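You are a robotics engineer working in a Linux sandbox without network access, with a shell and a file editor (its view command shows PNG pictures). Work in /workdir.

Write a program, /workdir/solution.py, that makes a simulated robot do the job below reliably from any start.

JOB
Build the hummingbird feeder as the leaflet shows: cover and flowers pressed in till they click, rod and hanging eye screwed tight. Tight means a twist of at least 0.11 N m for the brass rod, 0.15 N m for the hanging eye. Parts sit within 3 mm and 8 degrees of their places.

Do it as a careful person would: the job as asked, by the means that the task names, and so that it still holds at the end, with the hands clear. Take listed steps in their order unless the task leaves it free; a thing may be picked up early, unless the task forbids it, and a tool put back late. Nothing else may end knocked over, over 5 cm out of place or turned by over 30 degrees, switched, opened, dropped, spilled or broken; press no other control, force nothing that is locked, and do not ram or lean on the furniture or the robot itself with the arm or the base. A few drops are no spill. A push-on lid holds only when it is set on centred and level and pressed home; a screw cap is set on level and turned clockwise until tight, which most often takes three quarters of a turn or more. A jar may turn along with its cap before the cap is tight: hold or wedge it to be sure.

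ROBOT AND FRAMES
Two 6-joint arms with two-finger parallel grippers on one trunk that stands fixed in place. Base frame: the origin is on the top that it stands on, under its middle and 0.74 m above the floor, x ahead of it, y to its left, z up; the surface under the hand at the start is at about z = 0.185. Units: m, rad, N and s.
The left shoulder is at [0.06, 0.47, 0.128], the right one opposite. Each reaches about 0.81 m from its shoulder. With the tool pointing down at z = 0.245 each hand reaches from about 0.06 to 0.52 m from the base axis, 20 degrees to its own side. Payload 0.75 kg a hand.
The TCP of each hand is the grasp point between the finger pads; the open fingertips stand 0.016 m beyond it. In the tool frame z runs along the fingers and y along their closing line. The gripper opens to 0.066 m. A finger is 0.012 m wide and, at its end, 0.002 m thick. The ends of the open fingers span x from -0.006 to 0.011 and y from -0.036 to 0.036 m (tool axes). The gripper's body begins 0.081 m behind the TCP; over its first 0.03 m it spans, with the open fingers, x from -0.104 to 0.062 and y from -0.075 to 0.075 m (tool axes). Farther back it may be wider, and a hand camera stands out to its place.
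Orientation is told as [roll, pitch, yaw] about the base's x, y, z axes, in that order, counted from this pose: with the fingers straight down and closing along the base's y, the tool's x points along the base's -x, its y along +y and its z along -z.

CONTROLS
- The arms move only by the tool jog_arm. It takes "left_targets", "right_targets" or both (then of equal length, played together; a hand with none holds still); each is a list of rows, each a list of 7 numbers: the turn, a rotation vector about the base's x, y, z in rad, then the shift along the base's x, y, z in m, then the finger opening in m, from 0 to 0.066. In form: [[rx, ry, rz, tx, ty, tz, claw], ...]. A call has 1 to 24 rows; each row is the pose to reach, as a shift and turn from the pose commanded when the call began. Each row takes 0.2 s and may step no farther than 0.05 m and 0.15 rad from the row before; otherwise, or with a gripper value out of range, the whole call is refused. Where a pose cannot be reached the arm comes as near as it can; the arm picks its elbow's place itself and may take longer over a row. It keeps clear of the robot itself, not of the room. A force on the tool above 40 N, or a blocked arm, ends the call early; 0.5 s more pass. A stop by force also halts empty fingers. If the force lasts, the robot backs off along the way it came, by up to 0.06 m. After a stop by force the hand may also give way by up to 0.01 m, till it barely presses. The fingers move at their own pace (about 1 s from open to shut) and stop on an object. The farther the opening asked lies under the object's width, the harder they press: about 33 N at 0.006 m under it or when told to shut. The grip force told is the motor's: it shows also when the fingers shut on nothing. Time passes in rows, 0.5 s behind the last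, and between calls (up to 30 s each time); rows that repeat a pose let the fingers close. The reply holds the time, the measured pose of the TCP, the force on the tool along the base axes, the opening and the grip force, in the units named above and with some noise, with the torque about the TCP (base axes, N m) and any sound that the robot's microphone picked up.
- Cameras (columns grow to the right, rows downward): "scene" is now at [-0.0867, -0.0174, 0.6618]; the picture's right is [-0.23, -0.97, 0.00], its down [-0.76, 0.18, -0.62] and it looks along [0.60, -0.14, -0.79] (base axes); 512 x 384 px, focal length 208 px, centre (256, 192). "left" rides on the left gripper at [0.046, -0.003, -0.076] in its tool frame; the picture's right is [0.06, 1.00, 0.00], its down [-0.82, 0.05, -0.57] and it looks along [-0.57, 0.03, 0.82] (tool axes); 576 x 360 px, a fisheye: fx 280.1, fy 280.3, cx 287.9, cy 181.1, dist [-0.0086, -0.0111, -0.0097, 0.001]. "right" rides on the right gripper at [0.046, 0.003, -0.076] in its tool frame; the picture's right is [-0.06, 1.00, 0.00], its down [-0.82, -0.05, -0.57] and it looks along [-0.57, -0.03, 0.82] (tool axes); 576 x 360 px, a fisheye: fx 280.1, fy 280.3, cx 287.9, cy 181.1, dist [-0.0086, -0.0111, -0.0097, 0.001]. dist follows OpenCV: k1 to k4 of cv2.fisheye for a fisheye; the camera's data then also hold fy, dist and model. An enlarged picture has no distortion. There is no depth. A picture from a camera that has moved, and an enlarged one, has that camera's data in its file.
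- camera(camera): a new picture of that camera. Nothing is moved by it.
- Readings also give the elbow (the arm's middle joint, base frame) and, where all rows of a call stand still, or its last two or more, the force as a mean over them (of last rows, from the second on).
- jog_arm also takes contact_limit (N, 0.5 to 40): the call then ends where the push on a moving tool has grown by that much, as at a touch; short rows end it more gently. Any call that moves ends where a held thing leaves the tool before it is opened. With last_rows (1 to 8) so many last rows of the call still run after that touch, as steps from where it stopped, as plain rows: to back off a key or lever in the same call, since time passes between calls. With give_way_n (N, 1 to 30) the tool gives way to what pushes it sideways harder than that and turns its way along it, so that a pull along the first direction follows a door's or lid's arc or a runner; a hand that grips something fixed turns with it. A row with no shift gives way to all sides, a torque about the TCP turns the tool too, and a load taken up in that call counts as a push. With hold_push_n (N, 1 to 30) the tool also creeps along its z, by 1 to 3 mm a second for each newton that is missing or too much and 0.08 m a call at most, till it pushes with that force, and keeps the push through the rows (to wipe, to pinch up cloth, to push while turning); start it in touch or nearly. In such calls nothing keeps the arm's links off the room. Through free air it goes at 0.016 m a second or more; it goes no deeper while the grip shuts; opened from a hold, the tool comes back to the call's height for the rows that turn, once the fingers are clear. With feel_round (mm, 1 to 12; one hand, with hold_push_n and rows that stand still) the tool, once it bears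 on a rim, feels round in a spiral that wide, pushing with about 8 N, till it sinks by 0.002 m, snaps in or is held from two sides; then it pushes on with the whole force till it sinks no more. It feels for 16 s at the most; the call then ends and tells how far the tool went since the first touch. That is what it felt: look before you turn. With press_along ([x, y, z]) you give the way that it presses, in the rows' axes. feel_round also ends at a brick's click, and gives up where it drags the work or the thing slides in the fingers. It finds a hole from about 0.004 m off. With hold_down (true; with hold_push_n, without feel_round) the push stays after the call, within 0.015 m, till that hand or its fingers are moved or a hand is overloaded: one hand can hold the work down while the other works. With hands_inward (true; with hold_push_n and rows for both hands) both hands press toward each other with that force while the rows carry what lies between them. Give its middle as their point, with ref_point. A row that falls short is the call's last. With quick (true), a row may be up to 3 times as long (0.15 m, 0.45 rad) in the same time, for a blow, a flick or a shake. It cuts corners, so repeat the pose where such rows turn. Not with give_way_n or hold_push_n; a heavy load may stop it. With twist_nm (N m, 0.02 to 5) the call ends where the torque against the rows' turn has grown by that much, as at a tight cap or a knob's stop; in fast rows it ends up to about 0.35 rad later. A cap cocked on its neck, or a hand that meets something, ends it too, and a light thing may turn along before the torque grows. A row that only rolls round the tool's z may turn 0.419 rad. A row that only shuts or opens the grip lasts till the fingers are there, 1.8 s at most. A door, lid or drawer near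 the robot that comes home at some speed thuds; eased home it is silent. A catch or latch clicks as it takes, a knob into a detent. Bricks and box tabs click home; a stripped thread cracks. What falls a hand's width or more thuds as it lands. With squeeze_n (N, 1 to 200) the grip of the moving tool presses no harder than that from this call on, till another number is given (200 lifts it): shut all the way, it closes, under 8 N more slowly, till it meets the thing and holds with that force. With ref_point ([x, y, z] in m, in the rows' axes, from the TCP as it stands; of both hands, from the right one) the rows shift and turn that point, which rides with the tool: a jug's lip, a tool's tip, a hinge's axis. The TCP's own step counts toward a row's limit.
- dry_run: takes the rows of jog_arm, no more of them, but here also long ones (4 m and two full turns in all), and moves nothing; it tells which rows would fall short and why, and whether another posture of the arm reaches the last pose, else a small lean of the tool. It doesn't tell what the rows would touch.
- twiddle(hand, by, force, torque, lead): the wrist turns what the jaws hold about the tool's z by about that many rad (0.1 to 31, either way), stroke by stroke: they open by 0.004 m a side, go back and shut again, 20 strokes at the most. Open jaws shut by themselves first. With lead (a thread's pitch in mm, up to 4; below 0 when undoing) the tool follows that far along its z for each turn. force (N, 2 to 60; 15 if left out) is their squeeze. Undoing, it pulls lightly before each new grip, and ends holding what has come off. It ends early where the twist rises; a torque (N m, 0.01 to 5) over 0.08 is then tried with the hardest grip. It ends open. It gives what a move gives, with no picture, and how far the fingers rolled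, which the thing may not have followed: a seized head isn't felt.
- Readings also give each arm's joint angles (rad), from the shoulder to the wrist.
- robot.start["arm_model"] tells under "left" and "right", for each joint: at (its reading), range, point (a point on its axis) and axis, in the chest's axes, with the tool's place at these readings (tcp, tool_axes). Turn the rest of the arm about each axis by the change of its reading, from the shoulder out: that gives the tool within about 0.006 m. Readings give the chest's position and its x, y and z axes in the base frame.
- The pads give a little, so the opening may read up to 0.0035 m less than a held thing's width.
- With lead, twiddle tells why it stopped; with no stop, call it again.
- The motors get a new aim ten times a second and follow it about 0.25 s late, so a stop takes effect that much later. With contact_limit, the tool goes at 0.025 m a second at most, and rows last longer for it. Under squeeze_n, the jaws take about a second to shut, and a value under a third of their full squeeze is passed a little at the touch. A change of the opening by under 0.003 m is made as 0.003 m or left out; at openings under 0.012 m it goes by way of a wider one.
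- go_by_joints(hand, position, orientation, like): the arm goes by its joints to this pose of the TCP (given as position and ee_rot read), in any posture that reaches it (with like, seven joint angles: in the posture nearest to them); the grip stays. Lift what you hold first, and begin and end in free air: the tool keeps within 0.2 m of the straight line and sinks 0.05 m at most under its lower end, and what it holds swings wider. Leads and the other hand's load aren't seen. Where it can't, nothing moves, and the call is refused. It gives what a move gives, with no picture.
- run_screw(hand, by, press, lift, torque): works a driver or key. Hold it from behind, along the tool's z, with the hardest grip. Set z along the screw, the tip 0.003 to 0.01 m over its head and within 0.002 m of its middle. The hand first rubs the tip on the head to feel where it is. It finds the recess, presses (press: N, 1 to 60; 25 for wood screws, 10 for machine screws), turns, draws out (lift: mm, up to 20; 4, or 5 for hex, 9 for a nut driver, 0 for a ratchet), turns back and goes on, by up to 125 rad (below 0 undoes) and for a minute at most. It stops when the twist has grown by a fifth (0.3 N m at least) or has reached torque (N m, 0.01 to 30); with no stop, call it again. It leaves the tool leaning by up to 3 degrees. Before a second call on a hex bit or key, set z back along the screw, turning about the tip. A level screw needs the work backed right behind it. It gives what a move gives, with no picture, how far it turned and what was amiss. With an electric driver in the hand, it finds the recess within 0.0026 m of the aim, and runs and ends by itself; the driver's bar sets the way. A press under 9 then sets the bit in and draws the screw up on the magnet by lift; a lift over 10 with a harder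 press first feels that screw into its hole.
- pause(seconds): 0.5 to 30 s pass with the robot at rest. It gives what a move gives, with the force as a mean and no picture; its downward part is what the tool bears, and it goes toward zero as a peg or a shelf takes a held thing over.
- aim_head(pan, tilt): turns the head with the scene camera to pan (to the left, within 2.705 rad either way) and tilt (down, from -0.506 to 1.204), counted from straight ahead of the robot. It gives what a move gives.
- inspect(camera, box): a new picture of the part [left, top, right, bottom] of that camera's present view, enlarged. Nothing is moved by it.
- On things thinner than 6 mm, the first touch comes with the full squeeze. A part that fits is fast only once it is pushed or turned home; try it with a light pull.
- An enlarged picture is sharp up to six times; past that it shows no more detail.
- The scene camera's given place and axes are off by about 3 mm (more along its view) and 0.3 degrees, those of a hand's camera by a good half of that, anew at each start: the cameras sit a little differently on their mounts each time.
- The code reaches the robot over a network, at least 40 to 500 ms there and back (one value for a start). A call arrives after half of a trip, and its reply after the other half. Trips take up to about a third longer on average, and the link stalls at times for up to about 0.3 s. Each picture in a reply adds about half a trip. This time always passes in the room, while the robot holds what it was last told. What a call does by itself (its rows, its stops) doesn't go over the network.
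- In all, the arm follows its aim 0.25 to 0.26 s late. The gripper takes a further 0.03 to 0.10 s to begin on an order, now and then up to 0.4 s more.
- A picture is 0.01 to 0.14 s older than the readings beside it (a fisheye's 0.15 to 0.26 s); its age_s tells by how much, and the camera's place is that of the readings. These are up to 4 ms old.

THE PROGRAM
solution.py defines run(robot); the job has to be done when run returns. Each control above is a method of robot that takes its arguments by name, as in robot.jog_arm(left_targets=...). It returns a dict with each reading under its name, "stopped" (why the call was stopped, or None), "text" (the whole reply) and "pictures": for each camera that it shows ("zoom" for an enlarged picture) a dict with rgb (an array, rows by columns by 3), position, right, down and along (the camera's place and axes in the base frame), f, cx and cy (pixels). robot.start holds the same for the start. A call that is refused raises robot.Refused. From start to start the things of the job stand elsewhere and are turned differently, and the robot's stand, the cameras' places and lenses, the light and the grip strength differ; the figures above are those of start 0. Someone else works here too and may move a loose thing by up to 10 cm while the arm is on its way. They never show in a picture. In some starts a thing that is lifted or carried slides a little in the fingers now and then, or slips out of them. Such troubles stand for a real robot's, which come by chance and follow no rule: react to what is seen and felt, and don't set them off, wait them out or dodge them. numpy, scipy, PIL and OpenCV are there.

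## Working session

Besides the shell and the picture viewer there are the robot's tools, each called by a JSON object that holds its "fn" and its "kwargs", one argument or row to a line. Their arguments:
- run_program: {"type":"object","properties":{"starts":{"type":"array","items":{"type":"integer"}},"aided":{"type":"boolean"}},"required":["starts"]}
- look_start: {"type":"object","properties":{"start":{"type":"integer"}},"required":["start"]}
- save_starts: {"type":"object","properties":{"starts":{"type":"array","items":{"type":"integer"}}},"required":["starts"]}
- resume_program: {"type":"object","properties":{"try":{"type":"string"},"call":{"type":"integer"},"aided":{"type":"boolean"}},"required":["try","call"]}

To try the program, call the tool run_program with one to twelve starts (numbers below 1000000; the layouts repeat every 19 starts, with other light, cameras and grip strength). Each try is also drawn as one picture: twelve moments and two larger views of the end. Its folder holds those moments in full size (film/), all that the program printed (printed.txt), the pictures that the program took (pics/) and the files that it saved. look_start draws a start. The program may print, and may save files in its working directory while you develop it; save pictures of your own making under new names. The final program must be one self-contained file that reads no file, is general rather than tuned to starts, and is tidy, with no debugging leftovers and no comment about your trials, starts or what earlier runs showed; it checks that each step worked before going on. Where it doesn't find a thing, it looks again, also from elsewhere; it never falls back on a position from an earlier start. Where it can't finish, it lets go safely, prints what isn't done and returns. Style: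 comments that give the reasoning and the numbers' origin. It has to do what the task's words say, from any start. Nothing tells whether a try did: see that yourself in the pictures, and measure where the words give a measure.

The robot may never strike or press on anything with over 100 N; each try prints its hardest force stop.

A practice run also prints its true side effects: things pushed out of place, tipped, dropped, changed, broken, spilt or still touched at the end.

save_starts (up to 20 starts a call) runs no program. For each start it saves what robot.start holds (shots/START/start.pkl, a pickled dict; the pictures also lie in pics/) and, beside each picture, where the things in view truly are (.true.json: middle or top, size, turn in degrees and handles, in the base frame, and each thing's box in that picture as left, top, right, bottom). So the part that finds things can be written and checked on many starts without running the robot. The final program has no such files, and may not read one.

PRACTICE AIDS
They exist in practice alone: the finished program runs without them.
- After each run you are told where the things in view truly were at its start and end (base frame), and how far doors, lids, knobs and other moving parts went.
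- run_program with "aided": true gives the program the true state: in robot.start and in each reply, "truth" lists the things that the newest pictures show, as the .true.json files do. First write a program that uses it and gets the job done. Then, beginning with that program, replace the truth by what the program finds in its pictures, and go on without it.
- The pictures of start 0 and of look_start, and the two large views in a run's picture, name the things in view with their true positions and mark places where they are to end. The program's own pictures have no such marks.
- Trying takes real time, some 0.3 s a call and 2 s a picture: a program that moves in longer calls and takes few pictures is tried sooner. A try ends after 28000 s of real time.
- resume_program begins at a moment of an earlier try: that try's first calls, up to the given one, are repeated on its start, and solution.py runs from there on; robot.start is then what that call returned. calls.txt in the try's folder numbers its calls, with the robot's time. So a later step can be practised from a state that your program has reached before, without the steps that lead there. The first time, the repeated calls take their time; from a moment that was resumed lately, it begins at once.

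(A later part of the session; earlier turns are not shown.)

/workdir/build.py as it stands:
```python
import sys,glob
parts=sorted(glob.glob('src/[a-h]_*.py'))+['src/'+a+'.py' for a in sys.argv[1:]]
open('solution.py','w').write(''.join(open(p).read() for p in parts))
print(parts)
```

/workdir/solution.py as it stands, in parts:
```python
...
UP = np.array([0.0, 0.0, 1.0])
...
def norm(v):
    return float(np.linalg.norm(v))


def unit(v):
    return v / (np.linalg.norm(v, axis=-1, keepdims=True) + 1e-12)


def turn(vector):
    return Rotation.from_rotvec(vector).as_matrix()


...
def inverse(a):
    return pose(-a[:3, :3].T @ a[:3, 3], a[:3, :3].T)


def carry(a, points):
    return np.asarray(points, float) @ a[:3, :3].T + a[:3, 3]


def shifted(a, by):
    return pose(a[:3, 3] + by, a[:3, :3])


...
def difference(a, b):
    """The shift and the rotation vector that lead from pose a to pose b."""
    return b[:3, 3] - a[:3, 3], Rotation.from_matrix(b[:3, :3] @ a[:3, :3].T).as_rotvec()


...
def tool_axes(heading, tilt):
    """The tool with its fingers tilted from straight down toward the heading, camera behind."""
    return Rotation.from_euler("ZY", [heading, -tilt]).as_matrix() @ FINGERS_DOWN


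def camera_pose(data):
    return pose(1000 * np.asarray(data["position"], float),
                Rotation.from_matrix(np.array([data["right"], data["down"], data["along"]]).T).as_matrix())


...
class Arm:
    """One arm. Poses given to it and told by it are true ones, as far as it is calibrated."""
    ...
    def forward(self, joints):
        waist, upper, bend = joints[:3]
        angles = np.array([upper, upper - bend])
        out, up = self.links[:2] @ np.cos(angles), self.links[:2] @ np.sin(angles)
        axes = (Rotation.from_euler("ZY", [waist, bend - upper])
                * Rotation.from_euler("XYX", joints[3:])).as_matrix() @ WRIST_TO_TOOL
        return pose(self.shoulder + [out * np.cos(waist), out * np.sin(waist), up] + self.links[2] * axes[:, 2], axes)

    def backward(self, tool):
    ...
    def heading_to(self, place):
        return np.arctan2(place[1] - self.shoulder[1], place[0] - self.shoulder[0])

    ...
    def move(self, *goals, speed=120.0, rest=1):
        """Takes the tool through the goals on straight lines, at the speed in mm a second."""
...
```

View /workdir/start0/pics/000_scene.png

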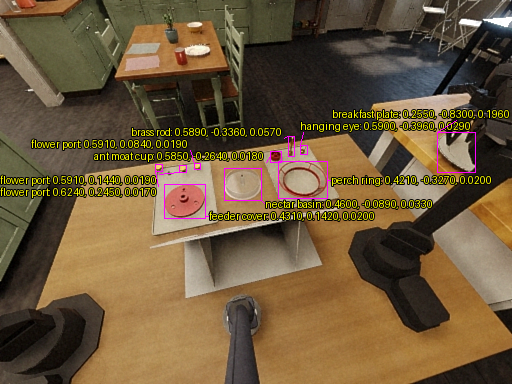

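```bash
cd /workdir && for d in runs/*; do echo $d $(ls $d/pics 2>/dev/null| grep -c png) $(ls $d); done; ls runs/005_start6/pics | grep png | tr '\n' ' '; ls shots/3 shots/3/pics; cat d2.py; ls tmp
```

```text
runs/002_start1 3 pics
runs/003_start2 10 calls.txt film film.png pics printed.txt solution.py
runs/004_start1 12 calls.txt film film.png pics printed.txt solution.py
runs/005_start6 33 calls.txt film film.png log.pkl pics printed.txt solution.py
runs/006_start12 3 calls.txt film film.png log.pkl pics printed.txt solution.py
runs/006_start6 3 calls.txt film film.png log.pkl pics printed.txt solution.py
runs/007_start12 35 calls.txt film film.png log.pkl pics printed.txt solution.py
runs/007_start14 35 calls.txt film film.png log.pkl pics printed.txt solution.py
runs/008_start13 3 calls.txt film film.png pics printed.txt solution.py
runs/009_start13 3 calls.txt film film.png log.pkl pics printed.txt solution.py
000_left.png 000_right.png 000_scene.png 002_right.png 003_zoom.png 005_right.png 006_zoom.png 009_right.png 010_zoom.png 012_right.png 013_zoom.png 015_right.png 016_zoom.png 019_right.png 020_zoom.png 022_right.png 023_zoom.png 025_right.png 026_zoom.png 029_left.png 030_zoom.png 032_left.png 033_zoom.png 036_left.png 037_zoom.png 039_left.png 040_zoom.png 042_left.png 043_zoom.png 046_left.png 047_zoom.png 049_left.png 050_zoom.png shots/3:
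pics
start.pkl

shots/3/pics:
000_left.json
000_left.png
000_left.true.json
000_right.json
000_right.png
000_right.true.json
000_scene.json
000_scene.png
000_scene.true.json
from fit0 import *
LOG=pickle.load(open('runs/005_start6/log.pkl','rb'))
Z=[o['pictures']['zoom'] for o in LOG if 'zoom' in o['pictures']]
dims=dict(cover=dict(R=74,h=12,rb=16,hb=30,rh=8,rp=46,rr=10,hr=14,ri=6),
 ring=dict(R=96,zw=26,a=3,ri=70,ro=74,h=12),
 basin=dict(ro=69,ri=67,h=38,R=76,f0=4,f1=7,rp=7,hp=57,rs=3,hs=65),
 moat=dict(R=24,h=24,ri=21.5,rt=7,ht=26,rh=3.5),
 rod=dict(R=11,hn=18,rn=9.5,r1=4,c0=67,c1=70,rc=9,r2=3,t0=94,H=103,rt=2.3),
 eye=dict(R=11,hn=17,rn=9.5,Rr=13,zr=31.5,a=2.5),
 flower=dict(rh=1.6,zh=19,z0=12,z1=21.5,rc=9,rp=5.6,ph=.5236,rs=4.5,zs=10))
r=np.radians
O=dict(ring=(m_ring,'ring',np.array([415,-245,5.]),r(90)),rod=(m_rod,'rod',np.array([583,-258,5.]),0),moat=(m_moat,'moat',np.array([580,-186,5.]),0),eye=(m_eye,'eye',np.array([582,-318,5.]),r(90)),cover=(m_cover,'cover',np.array([422,240,5.]),r(91)),basin=(m_basin,'basin',np.array([532,-8,0.]),0),f1=(m_flower,'flower',np.array([583,184,7.]),r(91)),f3=(m_flower,'flower',np.array([574,340,5.]),r(48)))
V=[]
for i,n in enumerate('ring ring rod rod moat moat eye eye cover cover f1 f1 basin basin f3'.split()):
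    v=dict(c=Z[i],objs=[O[n]],corr=np.zeros(6));m,k,p,y=O[n]
    for it in range(2):
        U,N,P,E,s=model_px(m,dims[k],v['c'],p,y,v['corr']);vis=~hidden(P,E,s);sh=coarse(v['c'],U[vis],N[vis],150 if it==0 else 30)
        c=v['c'];u=U.mean(0);a=np.r_[(u-[c['cx'],c['cy']])/c['f'],1];b=np.r_[(u+sh-[c['cx'],c['cy']])/c['f'],1]
        v['corr'][:3]+=cam_R(c)@np.cross(b,a)/np.linalg.norm(a)/np.linalg.norm(b)
    bundle([v],dims,[],sched=(20,20,14,14,10,7,5));V.append(v)
    #print(i,n,np.degrees(v['corr'][:3]).round(2),v['corr'][3:].round(1),v['good'].sum(),v['vis'].sum())

G=dict(ring=([0,1],'R zw a ri ro h'),rod=([2,3],'hn rn r1 c0 c1 rc r2 t0 rt R'),moat=([4,5],'h ri rt ht rh'),eye=([6,7],'hn rn Rr zr a'),cover=([8,9],'h rb hb rh rp rr hr ri'),flower=([10,11,14],'rh zh z0 z1 rc rp ph rs'),basin=([12,13],'ro ri h f0 f1 rp hp rs hs'))
for n,(ii,f) in G.items():
    vs=[V[i] for i in ii]
    dims=bundle(vs,dims,[(n,k) for k in f.split()],sched=(14,14,10,10,7,7,5,5,4,3,3,2,2))
    print(n,{k:round(float(x),2) for k,x in dims[n].items()})
    for v in vs: print('   ',np.degrees(v['corr'][:3]).round(2),v['corr'][3:].round(1),v['good'].sum(),v['vis'].sum())
pickle.dump((V,dims,O),open('tmp/V.pkl','wb'))
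ims=[cv2.resize(draw(v),(384,384),interpolation=cv2.INTER_AREA) for v in V]
cv2.imwrite('tmp/a.png',np.vstack([np.hstack(ims[i*5:i*5+5]) for i in range(3)]))
V.pkl
a.png
b.png
c.png
err.pkl
```

```bash
cd /workdir && python3 - <<'E'
import pickle,cv2,numpy as np
LOG=pickle.load(open('runs/005_start6/log.pkl','rb'))
Z=[o['pictures']['zoom'] for o in LOG if 'zoom' in o['pictures']]
ims=[cv2.resize(z['rgb'][::-1,::-1,::-1],(384,384),interpolation=cv2.INTER_AREA) for z in Z]
cv2.imwrite('tmp/a.png',np.vstack([np.hstack(ims[i*5:i*5+5]) for i in range(3)]))
print({k:v for k,v in Z[0].items() if k!='rgb'})
F=[o['pictures'] for o in LOG if 'right' in o['pictures']]
print({k:v for k,v in F[1]['right'].items() if k!='rgb'})
print(LOG[2]['text'][:800])
E
cat runs/003_start2/calls.txt; cat runs/004_start1/calls.txt | head -40
```

```text
{'position': array([ 0.329 , -0.2956,  0.2525]), 'right': array([-0.4837,  0.8752,  0.0015]), 'down': array([0.8074, 0.4456, 0.3866]), 'along': array([ 0.3377,  0.1883, -0.9223]), 'f': 459.8, 'cx': 282.5, 'cy': 283.0, 'age_s': 0.246}
{'position': array([ 0.2122, -0.3714,  0.1272]), 'right': array([-0.4997,  0.8651,  0.0439]), 'down': array([0.37  , 0.1674, 0.9138]), 'along': array([ 0.7832,  0.4729, -0.4037]), 'f': 280.1, 'cx': 287.9, 'cy': 181.1, 'fy': 280.3, 'dist': array([-0.0086, -0.0111, -0.0097,  0.001 ]), 'model': 'fisheye', 'age_s': 0.22}
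taken
1 1.3 s jog_arm
2 5.9 s jog_arm
3 6.1 s camera
4 7.2 s jog_arm
5 7.4 s camera
6 7.8 s inspect
7 8.1 s inspect
8 8.5 s inspect
9 8.8 s inspect
10 9.2 s inspect
1 3.1 s jog_arm
2 6.4 s jog_arm
3 6.5 s camera
4 6.7 s inspect
5 6.9 s inspect
6 8.4 s jog_arm
7 8.5 s camera
8 8.7 s inspect
9 8.9 s inspect
10 9.9 s jog_arm
11 10.0 s camera
12 10.2 s inspect
13 10.4 s inspect
```

View /workdir/tmp/a.png

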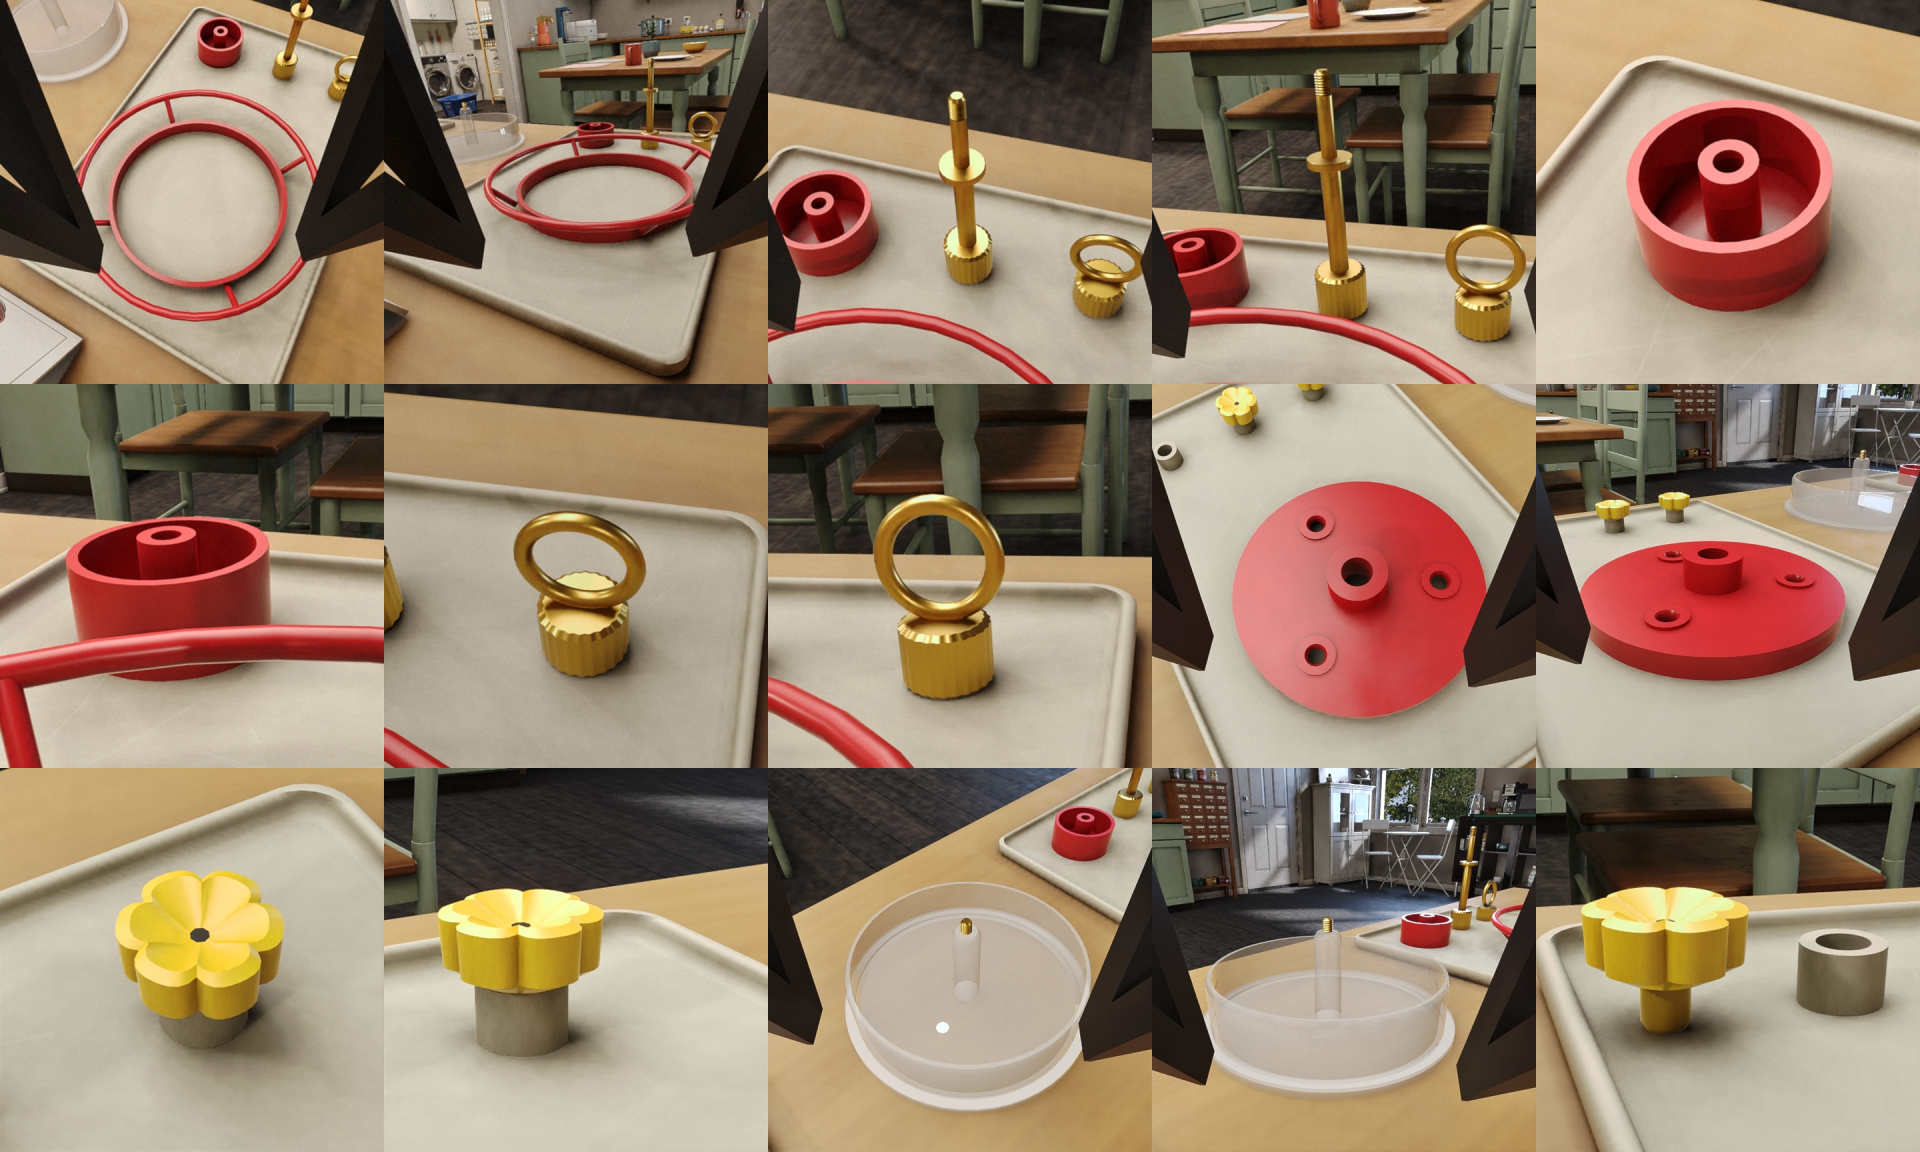

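```bash
cd /workdir
cat > src/b_vision.py <<'E'

# ----------------------------------------------------------------------------------------------
# The parts, as edges to look for and as solids that hide edges. A part's origin is the middle
# of its foot, its z runs up its axis.
# ----------------------------------------------------------------------------------------------


def circle(radius, z, x=0.0, y=0.0, middle=0.0, span=2 * np.pi):
    """Points of a level circle or arc, each with its tangent."""
    count = int(min(90, 10 + 1.6 * radius) * span / (2 * np.pi)) + 1
    a = middle + span * ((np.arange(count) + 0.5) / count - 0.5)
    return np.c_[x + radius * np.cos(a), y + radius * np.sin(a), z + 0 * a, -np.sin(a), np.cos(a), 0 * a]


def line(start, end, count):
    start, end = np.array(start, float), np.array(end, float)
    return np.c_[np.linspace(start, end, count), np.tile(unit(end - start), (count, 1))]


def around(radius, count):
    return [(radius * np.cos(a), radius * np.sin(a)) for a in 2 * np.pi * np.arange(count) / count]


class Shape:
    """creases: fixed edges. sides: upright cylinders (radius, bottom, top, x, y). wires: (middle
    line, radius). tubes: solids (inner, outer, bottom, top, x, y). spin: the turn after which
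    the part looks the same, 0 for a round one."""

    def __init__(self, name, colour, creases, sides=(), wires=(), tubes=(), spin=0.0):
        self.name, self.colour, self.wires, self.spin = name, colour, wires, spin
        self.creases = np.vstack(creases)
        self.sides = [(*side, 0.0, 0.0)[:5] for side in sides]
        self.tubes = [(*tube, 0.0, 0.0)[:6] for tube in tubes]
        points = self.edges(np.array([1e3, 0, 1e3]))[:, :3]
        self.height = points[:, 2].max()
        self.radius = np.linalg.norm(points[:, :2], axis=1).max()
        self.middle = np.array([0, 0, self.height / 2])
        self.size = np.linalg.norm(points - self.middle, axis=1).max()

    def edges(self, eye):
        """The creases and the outlines as they show from the eye, in the part's frame."""
        found = [self.creases]
        for radius, bottom, top, x, y in self.sides:
            toward = np.arctan2(eye[1] - y, eye[0] - x)
            half = np.arccos(min(1.0, radius / (np.hypot(eye[0] - x, eye[1] - y) + 1e-9)))
            for a in (toward - half, toward + half):
                foot = (x + radius * np.cos(a), y + radius * np.sin(a))
                found.append(line((*foot, bottom + 0.7), (*foot, top - 0.7), int(3 + (top - bottom) / 3)))
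        for middle, radius in self.wires:
            across = radius * unit(np.cross(middle[:, 3:], middle[:, :3] - eye))
            found += [middle + np.c_[side * across, 0 * across] for side in (1, -1)]
        return np.vstack(found)

    def hides(self, points, eye):
        """Which points have one of the tubes, shrunk by 0.3 mm, between them and the eye."""
        way, hidden = eye - points, np.zeros(len(points), bool)
        flat = (way[:, :2] ** 2).sum(1) + 1e-9
        rise = np.where(abs(way[:, 2]) < 1e-6, 1e-6, way[:, 2])
        for inner, outer, bottom, top, x, y in self.tubes:
            start = points[:, :2] - (x, y)
            nearest = -(start * way[:, :2]).sum(1) / flat
            miss = (start ** 2).sum(1) / flat - nearest ** 2
            within = np.sqrt(np.maximum((outer - 0.3) ** 2 / flat - miss, 0))
            bore = np.sqrt(np.maximum((inner + 0.3) ** 2 / flat - miss, 0)) * (inner > 0)
            a, b = (bottom + 0.3 - points[:, 2]) / rise, (top - 0.3 - points[:, 2]) / rise
            enter = np.maximum(np.maximum(np.minimum(a, b), nearest - within), 0)
            leave = np.minimum(np.minimum(np.maximum(a, b), nearest + within), 1)
            hidden |= (leave > enter) & ~((enter > nearest - bore) & (leave < nearest + bore))
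        return hidden


class Block:
    """A convex piece of a gripper, which hides what lies behind it."""

    def __init__(self, corners, margin):
        self.faces = ConvexHull(corners).equations - [0, 0, 0, margin]

    def hides(self, points, eye):
        start = points @ self.faces[:, :3].T + self.faces[:, 3]
        slope = (eye - points) @ self.faces[:, :3].T
        share = -start / np.where(abs(slope) < 1e-9, 1e-9, slope)
        return np.where(slope < 0, share, 0).max(1).clip(0) < np.where(slope >= 0, share, 1).min(1).clip(None, 1)


def finger_corners(width, side):
    """A finger widens from its 12 x 2 mm end to 55 x 19 mm at 45 mm behind the TCP."""
    return np.array([(x, side * (width / 2 + y), z)
                     for z, xs, ys in ((16, (-4, 8), (0, 2)), (-45, (-22, 33), (2, 21)), (-75, (-22, 28), (2, 21)))
                     for x in xs for y in ys])


BODY_CORNERS = np.array(list(itertools.product((-104.0, 62.0), (-75.0, 75.0), (-81.0, -180.0))))

# The sizes are measured in enlarged pictures from the hand cameras.
PORTS = around(48, 3)
PETALS = around(8, 6)
BASIN = Shape("basin", None,
              [circle(68.6, 36.5), circle(66.4, 36.5), circle(76, 4), circle(76, 7), circle(2.3, 65), circle(3, 58)],
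              sides=[(8, 6, 56), (3, 58, 64), (68.6, 10, 35)], tubes=[(0, 76, 4, 7), (0, 3, 58, 64.3)])
RING = Shape("perch ring", "red", [circle(radius, z) for radius in (70.5, 74.3) for z in (0, 13.2)],
             wires=[(circle(95.2, 25.3), 2.9)] + [(line((*a, 13), (*b, 22), 8), 2.0)
                                                  for a, b in zip(around(77, 4), around(91, 4))],
             tubes=[(70.5, 74.3, 0, 13.2), (93.2, 97.2, 23.3, 27.3)], spin=np.pi / 2)
COVER = Shape("cover", "red",
              [circle(74, 0), circle(74, 12), circle(17, 12), circle(17, 30), circle(8.6, 30)]
              + [circle(radius, 14, *port) for port in PORTS for radius in (11, 6.1)],
              sides=[(17, 12, 30), (74, 0, 12)], tubes=[(8.6, 74, 0, 12), (8.6, 17, 11, 30)], spin=2 * np.pi / 3)
FLOWER = Shape("flower", "yellow",
               [circle(1.6, 19), circle(3.5, 0)]
               + [circle(6.5, z, x, y, np.arctan2(y, x), 2.4) for x, y in PETALS for z in (12.8, 21.7)],
               sides=[(4.5, 1, 10)] + [(6.5, 12.8, 21.7, *petal) for petal in PETALS],
               tubes=[(0, 9, 12.8, 18), (0, 4.5, 1, 14)] + [(0, 6.75, 12.8, 22, *petal) for petal in PETALS],
               spin=np.pi / 3)
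ROD = Shape("brass rod", "yellow",
            [circle(10.7, 0), circle(9.4, 19), circle(4, 19), circle(9, 66.5), circle(9, 69.7), circle(3, 69.7),
             circle(3, 94), circle(2, 103)],
            sides=[(10.8, 0, 18), (4, 19, 66.5), (3, 69.7, 94)],
            tubes=[(0, 10.7, 0, 18), (0, 4, 0, 67), (0, 9, 66.5, 69.7), (0, 3, 0, 102)])
MOAT = Shape("moat cup", "red", [circle(24, 0), circle(24, 23), circle(21.1, 23), circle(7, 26), circle(3.55, 26)],
             sides=[(24, 0, 23), (7, 5, 26)], tubes=[(21.1, 24, 0, 23), (3.55, 24, 0, 3), (3.55, 7, 0, 26)])
EYE = Shape("hanging eye", "yellow", [circle(10.7, 0), circle(9.2, 16)], sides=[(10.8, 0, 15)],
            wires=[(circle(12.8, 0)[:, [0, 2, 1, 3, 5, 4]] + [0, 0, 30.1, 0, 0, 0], 2.15)],
            tubes=[(0, 10.7, 0, 15)], spin=np.pi)


# ----------------------------------------------------------------------------------------------
# Seeing: a part's pose is the one at which its edges lie on the picture's edges.
# ----------------------------------------------------------------------------------------------


def colour_mask(rgb, colour):
    """By ratios, so that the light doesn't matter. The wood has about 0.2 and 0.3 for these two."""
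    red, green, blue = cv2.GaussianBlur(rgb.astype(np.float32), (0, 0), 0.8).transpose(2, 0, 1) + 1
    if colour == "red":
        return (1 - green / red > 0.42) & (green - blue < 0.3 * (red - green)) & (red > 40)
    return (1 - blue / green > 0.5) & (1 - green / red < 0.36) & (red > 60)


class Picture:
    """An enlarged picture, which has no distortion."""

    def __init__(self, data, arm, screens):
        self.rgb, self.arm, self.screens = np.asarray(data["rgb"]), arm, screens
        self.focal, self.centre = data["f"], np.array([data["cx"], data["cy"]]) - 0.5
        self.smooth = cv2.GaussianBlur(self.rgb.astype(np.float32), (0, 0), 0.8)
        self.given = camera_pose(data)
        self.fields = {}
        if arm:
            self.joints = arm.backward(self.given @ inverse(arm.mount))

    @property
    def tool(self):
        return self.arm.forward(self.joints + self.arm.offset)

    @property
    def pose(self):
        return self.tool @ self.arm.mount if self.arm else self.given

    def pixels(self, points):
        """Where points of the camera's frame show."""
        return self.focal * points[..., :2] / np.maximum(points[..., 2:], 1.0) + self.centre

    def holds(self, pixels):
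        return np.all((pixels > 3) & (pixels < np.array(self.rgb.shape[1::-1]) - 4), axis=-1)

    def outline(self, shape, local, screens):
        """The unhidden edge points of a part at a pose in the camera's frame: the points in
        that frame, their pixels and the normals there."""
        eye = inverse(local)[:3, 3]
        edges = shape.edges(eye)
        edges = edges[~shape.hides(edges[:, :3], eye)]
        points = carry(local, edges[:, :3])
        seen = np.ones(len(points), bool)
        for screen, into in screens:
            seen &= ~screen.hides(carry(into, points), into[:3, 3])
        points, tangents = points[seen], edges[seen, 3:] @ local[:3, :3].T
        pixels = self.pixels(points)
        along = unit(self.pixels(points + 0.05 * tangents) - pixels)
        return points, pixels, np.c_[-along[:, 1], along[:, 0]]

    def field(self, colour, blur):
        """The edges' directions as doubled angles, of length 1 where the edge is clear. Clutter
        cancels out in them. Only edges beside the colour count."""
        key = colour, round(blur, 1)
        if key not in self.fields:
            dx, dy = (cv2.Sobel(self.smooth, -1, *order) / 8 for order in ((1, 0), (0, 1)))
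            xx, yy, xy = (cv2.GaussianBlur(v.sum(2), (0, 0), 1.0) for v in (dx * dx, dy * dy, dx * dy))
            field = np.dstack([xx - yy, 2 * xy]) / (xx + yy + 12)[..., None]
            if colour:
                field *= cv2.dilate(colour_mask(self.rgb, colour).astype(np.uint8), np.ones((7, 7)))[..., None]
            self.fields[key] = cv2.GaussianBlur(field, (0, 0), blur)
        return self.fields[key]

    def edge_offsets(self, pixels, normals, reach):
        """How far along each normal the likeliest edge lies, or nan."""
        steps = np.arange(-reach - 1, reach + 1.01, 0.5)
        profile = 0
        for aside in (-1.5, 0, 1.5):
            at = (pixels + aside * normals[:, ::-1] * (-1, 1))[:, None] + normals[:, None] * steps[:, None]
            profile += cv2.remap(self.smooth, at.astype(np.float32), None, cv2.INTER_LINEAR,
                                 borderMode=cv2.BORDER_REPLICATE) / 3
        slope = np.linalg.norm(profile[:, 2:] - profile[:, :-2], axis=2)
        before, here, after, steps = slope[:, :-2], slope[:, 1:-1], slope[:, 2:], steps[2:-2]
        merit = ((here >= after) & (here > before) & (here > 2.5)) * np.sqrt(here.clip(0, 15))
        merit = merit * np.exp(-2 * (steps / (reach + 1)) ** 2)
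        best = np.arange(len(pixels)), merit.argmax(1)
        nudge = 0.25 * (before - after)[best] / np.minimum((before - 2 * here + after)[best], -1e-6)
        return np.where(merit[best] > 0, steps[best[1]] + nudge, np.nan)


class Sight:
    """A part as one picture shows it. match is the share of its unhidden edge that was found."""

    def __init__(self, shape, picture, local, spread, match, shown):
        self.shape, self.picture, self.local = shape, picture, local
        self.spread, self.match, self.shown = spread, match, shown

    @property
    def pose(self):
        return self.picture.pose @ self.local


def screens_in(picture, others):
    """What may hide a part, each with the step from the camera's frame into its own."""
    camera = picture.pose
    return picture.screens + [(shape, inverse(place) @ camera) for shape, place in others]


def fit(shape, picture, guess, doubt, others=(), first=8):
    """Gauss-Newton steps from a guess, with edges sought ever nearer, from first pixels down.
    doubt holds how far the guess may be off: across, in height (mm) and in lean (rad)."""
    camera, screens = picture.pose, screens_in(picture, others)
    weights = 1 / np.array([doubt[0], doubt[0], doubt[1], doubt[2], doubt[2], doubt[2]]) ** 2
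    prior = np.diag(weights)
    prior[3:, 3:] += np.outer(guess[:3, 2], guess[:3, 2]) * (10 - weights[5])
    now, normal = guess, prior
    for reach in np.r_[np.geomspace(first, 2, 10), 2]:
        points, pixels, normals = picture.outline(shape, inverse(camera) @ now, screens)
        inside = picture.holds(pixels)
        if inside.sum() < 12:
            return Sight(shape, picture, inverse(camera) @ now, np.linalg.inv(prior), 0.0, 0.0)
        points, pixels, normals = points[inside], pixels[inside], normals[inside]
        offsets = picture.edge_offsets(pixels, normals, round(reach))
        found, offsets = ~np.isnan(offsets), np.nan_to_num(offsets)
        rates = np.c_[picture.focal * normals, -((pixels - picture.centre) * normals).sum(1)] / points[:, 2:]
        rates = rates @ camera[:3, :3].T
        rates = np.c_[rates, np.cross(carry(camera, points) - now[:3, 3], rates)]
        trust = found / (1 + (offsets / (0.3 * reach)) ** 2) ** 2 / (0.3 * reach) ** 2
        normal = prior + rates.T @ (trust[:, None] * rates)
        step = np.linalg.solve(normal, rates.T @ (trust * offsets) + prior @ np.concatenate(difference(now, guess)))
        now = pose(now[:3, 3] + step[:3], turn(step[3:]) @ now[:3, :3])
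    # An edge counts as found within a pixel, or within the 0.15 mm to which the sizes are known.
    good = found & (abs(offsets) < max(1.0, 0.15 * picture.focal / points[:, 2].mean()))
    field = picture.field(shape.colour, 0.5)[tuple(np.round(pixels[:, ::-1]).astype(int).T)]
    good &= (field * doubled(normals)).sum(1) > 0.1
    whole = len(picture.outline(shape, inverse(camera) @ now, [])[0])
    return Sight(shape, picture, inverse(camera) @ now, np.linalg.inv(normal), good.mean(), len(good) / whole)


def doubled(normals):
    return np.c_[normals[:, 0] ** 2 - normals[:, 1] ** 2, 2 * normals[:, 0] * normals[:, 1]]


def spins(shape, guess):
    """The guess, spun about its axis in steps that move the part's rim by about 4 mm."""
    count = int(np.clip(shape.spin * shape.radius / 4, 1, 20))
    return [guess @ pose(axes=turn(UP * a)) for a in shape.spin * np.arange(count) / count]


def hunt(shape, picture, guesses, reach, others=(), keep=3):
    """Slides each guess over a level square of that reach, and gives the poses whose edges
    agree best with the picture's."""
    camera, screens, ranked = picture.pose, screens_in(picture, others), []
    scale = picture.focal / max(carry(inverse(camera), guesses[0][:3, 3])[2], 30)
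    step = max(reach / 14, 2 / scale)
    field = picture.field(shape.colour, max(1.0, 0.6 * step * scale))
    ticks = step * np.arange(-round(reach / step), round(reach / step) + 1)
    shifts = np.array([(x, y, 0) for x in ticks for y in ticks])
    for guess in guesses:
        points, _, normals = picture.outline(shape, inverse(camera) @ guess, screens)
        if len(points) < 12:
            continue
        pixels = picture.pixels(points + (shifts @ camera[:3, :3])[:, None])
        met = cv2.remap(field, pixels.astype(np.float32), None, cv2.INTER_LINEAR)
        scores = (met * doubled(normals)).sum((1, 2)) / (len(points) + 30)
        grid = scores.reshape(len(ticks), -1).astype(np.float32)
        peaks = np.flatnonzero(grid >= cv2.dilate(grid, np.ones((3, 3))))
        ranked += [(scores[i], shifted(guess, shifts[i])) for i in peaks[np.argsort(-scores[peaks])[:keep]]]
    return sorted(ranked, key=lambda entry: -entry[0])[:keep]
E
cat > src/t_survey.py <<'E'

import pickle
def run(robot):
    LOG=[]
    for side,s in (('left',1),('right',-1)):
        A=Arm(robot,side)
        P=np.array([330,s*450,260.]);up=A.tool.copy();up[2,3]=280
        A.move(up,pose(P,tool_axes(A.heading_to(P),0.2)),speed=200)
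    near=robot.start['truth'] if 0 else None
    b=[t for t in robot.start['truth'] if t['name']=='nectar basin']
    x=b[0]['centre'][0] if b else 0.5
    r=robot.aim_head(pan=0.0,tilt=0.85 if x>0.3 else 1.2)
    r=robot.camera(camera='scene');LOG.append(r);c=r['pictures']['scene'];C=camera_pose(c)
    for y in (-270,0,270):
        p=carry(inverse(C),[500 if x>0.3 else 100,y,20]);u=c['f']*p[:2]/p[2]+[c['cx'],c['cy']];h=c['f']*230/p[2]
        LOG.append(robot.inspect(camera='scene',box=[int(u[0]-h),int(u[1]-h),int(u[0]-h)+int(2*h),int(u[1]-h)+int(2*h)]))
    pickle.dump(LOG,open('log.pkl','wb'))
E
python3 build.py t_survey && python3 -c "
import solution as s
for x in (s.BASIN,s.RING,s.COVER,s.FLOWER,s.ROD,s.MOAT,s.EYE): print(x.name,len(x.edges(s.np.array([1e3,0,1e3]))),x.height,x.radius,x.size)
"; head -c 900 shots/3/pics/000_scene.true.json
```

```text
['src/a_core.py', 'src/b_vision.py', 'src/c_arm.py', 'src/t_survey.py']
basin 463 65.0 76.00000000000001 81.16803558051656
perch ring 610 27.465797752809426 98.09902072319429 98.80009376750792
cover 458 30.0 74.00000000000001 75.50496672405069
flower 197 21.7 14.459674688780119 18.077740237799315
brass rod 241 103.0 10.8 52.59980988558799
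moat cup 220 26.0 24.000000000000004 27.294688127912362
hanging eye 131 42.88357129178948 12.979310459342592 23.963308863437405
{"time_s": 0.0, "things": [{"name": "nectar basin", "centre": [0.569, 0.005, 0.033], "size": [0.152, 0.152, 0.065], "yaw": -111.0, "tilt": 0, "foot_top_z": [0.0, 0.065], "box": [210, 203, 250, 237]}, {"name": "perch ring", "centre": [0.418, -0.283, 0.02], "size": [0.2, 0.2, 0.03], "yaw": 88.0, "tilt": 0, "foot_top_z": [0.005, 0.035], "box": [287, 218, 346, 265]}, {"name": "ant moat cup", "centre": [0.585, -0.229, 0.018], "size": [0.048, 0.048, 0.026], "yaw": 88.0, "tilt": 0, "foot_top_z": [0.005, 0.031], "box": [282, 204, 295, 217]}, {"name": "feeder cover", "centre": [0.451, 0.237, 0.02], "size": [0.148, 0.148, 0.03], "yaw": 89.0, "tilt": 0, "foot_top_z": [0.005, 0.035], "box": [138, 234, 185, 273]}, {"name": "flower port", "centre": [0.61, 0.176, 0.019], "size": [0.029, 0.029, 0.023], "yaw": 89.0, "tilt": 0, "foot_top_z": [0.007, 0.03], "box": [181, 211, 188, 218]}, {"name": "flower po
```

{"fn": "run_program", "kwargs": {
  "starts": [0,1,2,3,4,5,6,7,8],
  "aided": true
}}

```text
start 0: the program ran to its end; ended at 9 s after 7 calls; force stops 0; side effects: none; picture: runs/010_start0/film.png
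truly, at the start (base frame, m): nectar basin middle [0.46, -0.089, 0.033], turned -67.0 degrees; perch ring middle [0.421, -0.327, 0.02], turned 91.0 degrees; ant moat cup middle [0.585, -0.264, 0.018], turned 91.0 degrees; feeder cover middle [0.431, 0.142, 0.02], turned 90.0 degrees; flower port middle [0.591, 0.084, 0.019], turned 90.0 degrees; flower port middle [0.591, 0.144, 0.019], turned 90.0 degrees; flower port middle [0.624, 0.245, 0.017], turned -80.0 degrees; brass rod middle [0.589, -0.336, 0.057], turned 91.0 degrees; hanging eye middle [0.59, -0.396, 0.029], turned 91.0 degrees; breakfast plate middle [0.255, -0.83, 0.196], turned 180.0 degrees; berry bowl middle [0.295, -1.035, 0.208], turned 180.0 degrees
truly, at the end (base frame, m): nectar basin middle [0.46, -0.089, 0.033], turned -67.0 degrees; perch ring middle [0.421, -0.327, 0.02], turned 91.0 degrees; ant moat cup middle [0.585, -0.264, 0.018], turned 91.0 degrees; feeder cover middle [0.431, 0.142, 0.02], turned 90.0 degrees; flower port middle [0.591, 0.084, 0.019], turned 90.0 degrees; flower port middle [0.591, 0.144, 0.019], turned 90.0 degrees; flower port middle [0.624, 0.245, 0.017], turned -80.0 degrees; brass rod middle [0.589, -0.336, 0.057], turned 91.0 degrees; hanging eye middle [0.59, -0.396, 0.029], turned 91.0 degrees; perch tray middle [0.471, -0.326, 0.007], turned 91.0 degrees; breakfast plate middle [0.255, -0.83, 0.196], turned 180.0 degrees; flower tray middle [0.471, 0.143, 0.009], turned 90.0 degrees

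start 1: the program ran to its end; ended at 7 s after 7 calls; force stops 0; side effects: none; picture: runs/010_start1/film.png
truly, at the start (base frame, m): nectar basin middle [0.478, 0.047, 0.033], turned 71.0 degrees; perch ring middle [0.408, -0.211, 0.02], turned 91.0 degrees; ant moat cup middle [0.573, -0.149, 0.018], turned 91.0 degrees; feeder cover middle [0.427, 0.292, 0.02], turned 86.0 degrees; flower port middle [0.582, 0.222, 0.019], turned 86.0 degrees; flower port middle [0.586, 0.282, 0.019], turned 86.0 degrees; flower port middle [0.493, 0.394, 0.017], turned -99.0 degrees; brass rod middle [0.577, -0.221, 0.057], turned 91.0 degrees; hanging eye middle [0.577, -0.281, 0.029], turned 91.0 degrees; breakfast plate middle [0.255, -0.73, 0.196], turned 180.0 degrees; berry bowl middle [0.295, -0.935, 0.208], turned 180.0 degrees; feeder leaflet middle [0.18, 0.04, 0.133], turned 90.0 degrees; flower tray middle [0.466, 0.29, 0.009], turned 86.0 degrees
truly, at the end (base frame, m): nectar basin middle [0.478, 0.047, 0.033], turned 71.0 degrees; perch ring middle [0.408, -0.211, 0.02], turned 91.0 degrees; ant moat cup middle [0.573, -0.149, 0.018], turned 91.0 degrees; feeder cover middle [0.427, 0.292, 0.02], turned 86.0 degrees; flower port middle [0.582, 0.222, 0.019], turned 86.0 degrees; flower port middle [0.586, 0.282, 0.019], turned 86.0 degrees; flower port middle [0.493, 0.394, 0.017], turned -99.0 degrees; brass rod middle [0.577, -0.221, 0.057], turned 91.0 degrees; hanging eye middle [0.577, -0.281, 0.029], turned 91.0 degrees; breakfast plate middle [0.255, -0.73, 0.196], turned 180.0 degrees; flower tray middle [0.466, 0.29, 0.009], turned 86.0 degrees; perch tray middle [0.458, -0.21, 0.007], turned 91.0 degrees

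start 2: the program ran to its end; ended at 9 s after 7 calls; force stops 0; side effects: none; picture: runs/010_start2/film.png
truly, at the start (base frame, m): nectar basin middle [0.465, 0.037, 0.033], turned 128.0 degrees; perch ring middle [0.432, -0.251, 0.02], turned 91.0 degrees; ant moat cup middle [0.597, -0.189, 0.018], turned 91.0 degrees; feeder cover middle [0.436, 0.292, 0.02], turned 85.0 degrees; flower port middle [0.59, 0.219, 0.019], turned 85.0 degrees; flower port middle [0.595, 0.278, 0.019], turned 85.0 degrees; flower port middle [0.625, 0.351, 0.017], turned -21.0 degrees; brass rod middle [0.6, -0.261, 0.057], turned 91.0 degrees; hanging eye middle [0.601, -0.321, 0.029], turned 91.0 degrees; feeder leaflet middle [0.183, 0.095, 0.133], turned 91.0 degrees; flower tray middle [0.475, 0.289, 0.009], turned 85.0 degrees; perch tray middle [0.482, -0.25, 0.007], turned 91.0 degrees
truly, at the end (base frame, m): nectar basin middle [0.465, 0.037, 0.033], turned 128.0 degrees; perch ring middle [0.432, -0.251, 0.02], turned 91.0 degrees; ant moat cup middle [0.597, -0.189, 0.018], turned 91.0 degrees; feeder cover middle [0.436, 0.292, 0.02], turned 85.0 degrees; flower port middle [0.59, 0.219, 0.019], turned 85.0 degrees; flower port middle [0.595, 0.278, 0.019], turned 85.0 degrees; flower port middle [0.625, 0.351, 0.017], turned -21.0 degrees; brass rod middle [0.6, -0.261, 0.057], turned 91.0 degrees; hanging eye middle [0.601, -0.321, 0.029], turned 91.0 degrees; breakfast plate middle [0.255, -0.73, 0.196], turned 180.0 degrees; flower tray middle [0.475, 0.289, 0.009], turned 85.0 degrees; perch tray middle [0.482, -0.25, 0.007], turned 91.0 degrees; feeder leaflet middle [0.183, 0.095, 0.133], turned 91.0 degrees

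start 3: the program ran to its end; ended at 8 s after 7 calls; force stops 0; side effects: none; picture: runs/010_start3/film.png
truly, at the start (base frame, m): nectar basin middle [0.569, 0.005, 0.033], turned -111.0 degrees; perch ring middle [0.418, -0.283, 0.02], turned 88.0 degrees; ant moat cup middle [0.585, -0.229, 0.018], turned 88.0 degrees; feeder cover middle [0.451, 0.237, 0.02], turned 89.0 degrees; flower port middle [0.61, 0.176, 0.019], turned 89.0 degrees; flower port middle [0.611, 0.236, 0.019], turned 89.0 degrees; flower port middle [0.55, 0.406, 0.012], turned 123.0 degrees; brass rod middle [0.585, -0.301, 0.057], turned 88.0 degrees; hanging eye middle [0.583, -0.361, 0.029], turned 88.0 degrees; breakfast plate middle [0.255, -0.78, 0.196], turned 180.0 degrees; flower tray middle [0.491, 0.237, 0.009], turned 89.0 degrees; feeder leaflet middle [0.181, 0.048, 0.133], turned 91.0 degrees; berry bowl middle [0.295, -0.985, 0.208], turned 180.0 degrees
truly, at the end (base frame, m): nectar basin middle [0.569, 0.005, 0.033], turned -111.0 degrees; perch ring middle [0.418, -0.283, 0.02], turned 88.0 degrees; ant moat cup middle [0.585, -0.229, 0.018], turned 88.0 degrees; feeder cover middle [0.451, 0.237, 0.02], turned 89.0 degrees; flower port middle [0.61, 0.176, 0.019], turned 89.0 degrees; flower port middle [0.611, 0.236, 0.019], turned 89.0 degrees; flower port middle [0.55, 0.406, 0.012], turned 123.0 degrees; brass rod middle [0.585, -0.301, 0.057], turned 88.0 degrees; hanging eye middle [0.583, -0.361, 0.029], turned 88.0 degrees; perch tray middle [0.468, -0.285, 0.007], turned 88.0 degrees; breakfast plate middle [0.255, -0.78, 0.196], turned 180.0 degrees; flower tray middle [0.491, 0.237, 0.009], turned 89.0 degrees

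start 4: the program ran to its end; ended at 7 s after 7 calls; force stops 0; side effects: none; picture: runs/010_start4/film.png
truly, at the start (base frame, m): nectar basin middle [0.172, 0.009, 0.033], turned -4.0 degrees; perch ring middle [0.018, -0.215, 0.02], turned 91.0 degrees; ant moat cup middle [0.182, -0.151, 0.018], turned 91.0 degrees; feeder cover middle [0.027, 0.245, 0.02], turned 91.0 degrees; flower port middle [0.188, 0.188, 0.019], turned 91.0 degrees; flower port middle [0.187, 0.248, 0.019], turned 91.0 degrees; flower port middle [0.214, 0.341, 0.017], turned 87.0 degrees; brass rod middle [0.187, -0.223, 0.057], turned 91.0 degrees; hanging eye middle [0.188, -0.283, 0.029], turned 91.0 degrees; perch tray middle [0.068, -0.213, 0.007], turned 91.0 degrees; flower tray middle [0.067, 0.245, 0.009], turned 91.0 degrees
truly, at the end (base frame, m): nectar basin middle [0.172, 0.009, 0.033], turned -4.0 degrees; perch ring middle [0.018, -0.215, 0.02], turned 91.0 degrees; ant moat cup middle [0.182, -0.151, 0.018], turned 91.0 degrees; feeder cover middle [0.027, 0.245, 0.02], turned 91.0 degrees; flower port middle [0.188, 0.188, 0.019], turned 91.0 degrees; flower port middle [0.187, 0.248, 0.019], turned 91.0 degrees; flower port middle [0.214, 0.341, 0.017], turned 87.0 degrees; brass rod middle [0.187, -0.223, 0.057], turned 91.0 degrees; hanging eye middle [0.188, -0.283, 0.029], turned 91.0 degrees; flower tray middle [0.067, 0.245, 0.009], turned 91.0 degrees; perch tray middle [0.068, -0.213, 0.007], turned 91.0 degrees

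start 5: the program ran to its end; ended at 8 s after 7 calls; force stops 0; side effects: none; picture: runs/010_start5/film.png
truly, at the start (base frame, m): nectar basin middle [0.489, -0.014, 0.033], turned 44.0 degrees; perch ring middle [0.427, -0.27, 0.02], turned 86.0 degrees; ant moat cup middle [0.596, -0.222, 0.018], turned 86.0 degrees; feeder cover middle [0.425, 0.24, 0.02], turned 90.0 degrees; flower port middle [0.585, 0.181, 0.019], turned 90.0 degrees; flower port middle [0.585, 0.241, 0.019], turned 90.0 degrees; flower port middle [0.517, 0.389, 0.012], turned 97.0 degrees; brass rod middle [0.593, -0.294, 0.057], turned 86.0 degrees; hanging eye middle [0.589, -0.354, 0.029], turned 86.0 degrees; breakfast plate middle [0.255, -0.78, 0.196], turned 180.0 degrees; blender speed dial middle [0.102, -0.8, 0.27], turned to 0.0 degrees (shut 0.0, open 120.0); feeder leaflet middle [0.18, -0.01, 0.133], turned 90.0 degrees; flower tray middle [0.465, 0.24, 0.009], turned 90.0 degrees; blender middle [0.01, -0.8, 0.26], turned 90.0 degrees; berry bowl middle [0.295, -0.985, 0.208], turned 180.0 degrees
truly, at the end (base frame, m): nectar basin middle [0.489, -0.014, 0.033], turned 44.0 degrees; perch ring middle [0.427, -0.27, 0.02], turned 86.0 degrees; ant moat cup middle [0.596, -0.222, 0.018], turned 86.0 degrees; feeder cover middle [0.425, 0.24, 0.02], turned 90.0 degrees; flower port middle [0.585, 0.181, 0.019], turned 90.0 degrees; flower port middle [0.585, 0.241, 0.019], turned 90.0 degrees; flower port middle [0.517, 0.389, 0.012], turned 97.0 degrees; brass rod middle [0.593, -0.294, 0.057], turned 86.0 degrees; hanging eye middle [0.589, -0.354, 0.029], turned 86.0 degrees; breakfast plate middle [0.255, -0.78, 0.196], turned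 180.0 degrees; perch tray middle [0.477, -0.273, 0.007], turned 86.0 degrees; flower tray middle [0.465, 0.24, 0.009], turned 90.0 degrees
truly, parts that move: blender speed dial turns from 0 (shut) to 120 (open) degrees: 0 at the start, 0 to 0 on the way, 0 at the end

start 6: the program ran to its end; ended at 7 s after 7 calls; force stops 0; side effects: none; picture: runs/010_start6/film.png
truly, at the start (base frame, m): nectar basin middle [0.532, -0.008, 0.033], turned 102.0 degrees; perch ring middle [0.415, -0.245, 0.02], turned 90.0 degrees; ant moat cup middle [0.58, -0.186, 0.018], turned 90.0 degrees; feeder cover middle [0.422, 0.24, 0.02], turned 91.0 degrees; flower port middle [0.583, 0.184, 0.019], turned 91.0 degrees; flower port middle [0.582, 0.244, 0.019], turned 91.0 degrees; flower port middle [0.574, 0.34, 0.017], turned 48.0 degrees; brass rod middle [0.583, -0.258, 0.057], turned 90.0 degrees; hanging eye middle [0.582, -0.318, 0.029], turned 90.0 degrees; perch tray middle [0.465, -0.245, 0.007], turned 90.0 degrees; feeder leaflet middle [0.18, -0.01, 0.133], turned 90.0 degrees; flower tray middle [0.462, 0.241, 0.009], turned 91.0 degrees
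truly, at the end (base frame, m): nectar basin middle [0.532, -0.008, 0.033], turned 102.0 degrees; perch ring middle [0.415, -0.245, 0.02], turned 90.0 degrees; ant moat cup middle [0.58, -0.186, 0.018], turned 90.0 degrees; feeder cover middle [0.422, 0.24, 0.02], turned 91.0 degrees; flower port middle [0.583, 0.184, 0.019], turned 91.0 degrees; flower port middle [0.582, 0.244, 0.019], turned 91.0 degrees; flower port middle [0.574, 0.34, 0.017], turned 48.0 degrees; brass rod middle [0.583, -0.258, 0.057], turned 90.0 degrees; hanging eye middle [0.582, -0.318, 0.029], turned 90.0 degrees; breakfast plate middle [0.255, -0.78, 0.196], turned 180.0 degrees; perch tray middle [0.465, -0.245, 0.007], turned 90.0 degrees; flower tray middle [0.462, 0.241, 0.009], turned 91.0 degrees

start 7: the program ran to its end; ended at 10 s after 7 calls; force stops 0; side effects: none; picture: runs/010_start7/film.png
truly, at the start (base frame, m): nectar basin middle [0.499, 0.063, 0.033], turned -95.0 degrees; perch ring middle [0.429, -0.225, 0.02], turned 88.0 degrees; ant moat cup middle [0.597, -0.172, 0.018], turned 88.0 degrees; feeder cover middle [0.445, 0.304, 0.02], turned 89.0 degrees; flower port middle [0.604, 0.243, 0.019], turned 89.0 degrees; flower port middle [0.605, 0.303, 0.019], turned 89.0 degrees; flower port middle [0.575, 0.394, 0.017], turned -104.0 degrees; brass rod middle [0.597, -0.244, 0.057], turned 88.0 degrees; hanging eye middle [0.594, -0.304, 0.029], turned 88.0 degrees; breakfast plate middle [0.254, -0.726, 0.196], turned -178.0 degrees; flower tray middle [0.485, 0.304, 0.009], turned 89.0 degrees; feeder leaflet middle [0.18, 0.003, 0.133], turned 94.0 degrees; berry bowl middle [0.295, -0.935, 0.208], turned 180.0 degrees
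truly, at the end (base frame, m): nectar basin middle [0.499, 0.063, 0.033], turned -95.0 degrees; perch ring middle [0.429, -0.225, 0.02], turned 88.0 degrees; ant moat cup middle [0.597, -0.172, 0.018], turned 88.0 degrees; feeder cover middle [0.445, 0.304, 0.02], turned 89.0 degrees; flower port middle [0.604, 0.243, 0.019], turned 89.0 degrees; flower port middle [0.605, 0.303, 0.019], turned 89.0 degrees; flower port middle [0.575, 0.394, 0.017], turned -104.0 degrees; brass rod middle [0.597, -0.244, 0.057], turned 88.0 degrees; hanging eye middle [0.594, -0.304, 0.029], turned 88.0 degrees; breakfast plate middle [0.254, -0.726, 0.196], turned -178.0 degrees; flower tray middle [0.485, 0.304, 0.009], turned 89.0 degrees; perch tray middle [0.479, -0.227, 0.007], turned 88.0 degrees

start 8: the program ran to its end; ended at 6 s after 7 calls; force stops 0; side effects: none; picture: runs/010_start8/film.png
truly, at the start (base frame, m): nectar basin middle [0.498, -0.035, 0.033], turned -171.0 degrees; perch ring middle [0.42, -0.27, 0.02], turned 91.0 degrees; ant moat cup middle [0.583, -0.206, 0.018], turned 91.0 degrees; feeder cover middle [0.435, 0.245, 0.02], turned 90.0 degrees; flower port middle [0.595, 0.185, 0.019], turned 90.0 degrees; flower port middle [0.595, 0.245, 0.019], turned 90.0 degrees; flower port middle [0.524, 0.387, 0.012], turned -161.0 degrees; brass rod middle [0.588, -0.278, 0.057], turned 91.0 degrees; hanging eye middle [0.589, -0.338, 0.029], turned 91.0 degrees; breakfast plate middle [0.255, -0.78, 0.196], turned 180.0 degrees; feeder leaflet middle [0.179, -0.003, 0.133], turned 88.0 degrees; blender middle [0.01, -0.8, 0.26], turned 90.0 degrees; flower tray middle [0.475, 0.245, 0.009], turned 90.0 degrees; berry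 bowl middle [0.295, -0.985, 0.208], turned 180.0 degrees
truly, at the end (base frame, m): nectar basin middle [0.498, -0.035, 0.033], turned -171.0 degrees; perch ring middle [0.42, -0.27, 0.02], turned 91.0 degrees; ant moat cup middle [0.583, -0.206, 0.018], turned 91.0 degrees; feeder cover middle [0.435, 0.245, 0.02], turned 90.0 degrees; flower port middle [0.595, 0.185, 0.019], turned 90.0 degrees; flower port middle [0.595, 0.245, 0.019], turned 90.0 degrees; flower port middle [0.524, 0.387, 0.012], turned -161.0 degrees; brass rod middle [0.588, -0.278, 0.057], turned 91.0 degrees; hanging eye middle [0.589, -0.338, 0.029], turned 91.0 degrees; perch tray middle [0.47, -0.269, 0.007], turned 91.0 degrees; breakfast plate middle [0.255, -0.78, 0.196], turned 180.0 degrees; flower tray middle [0.475, 0.245, 0.009], turned 90.0 degrees
```

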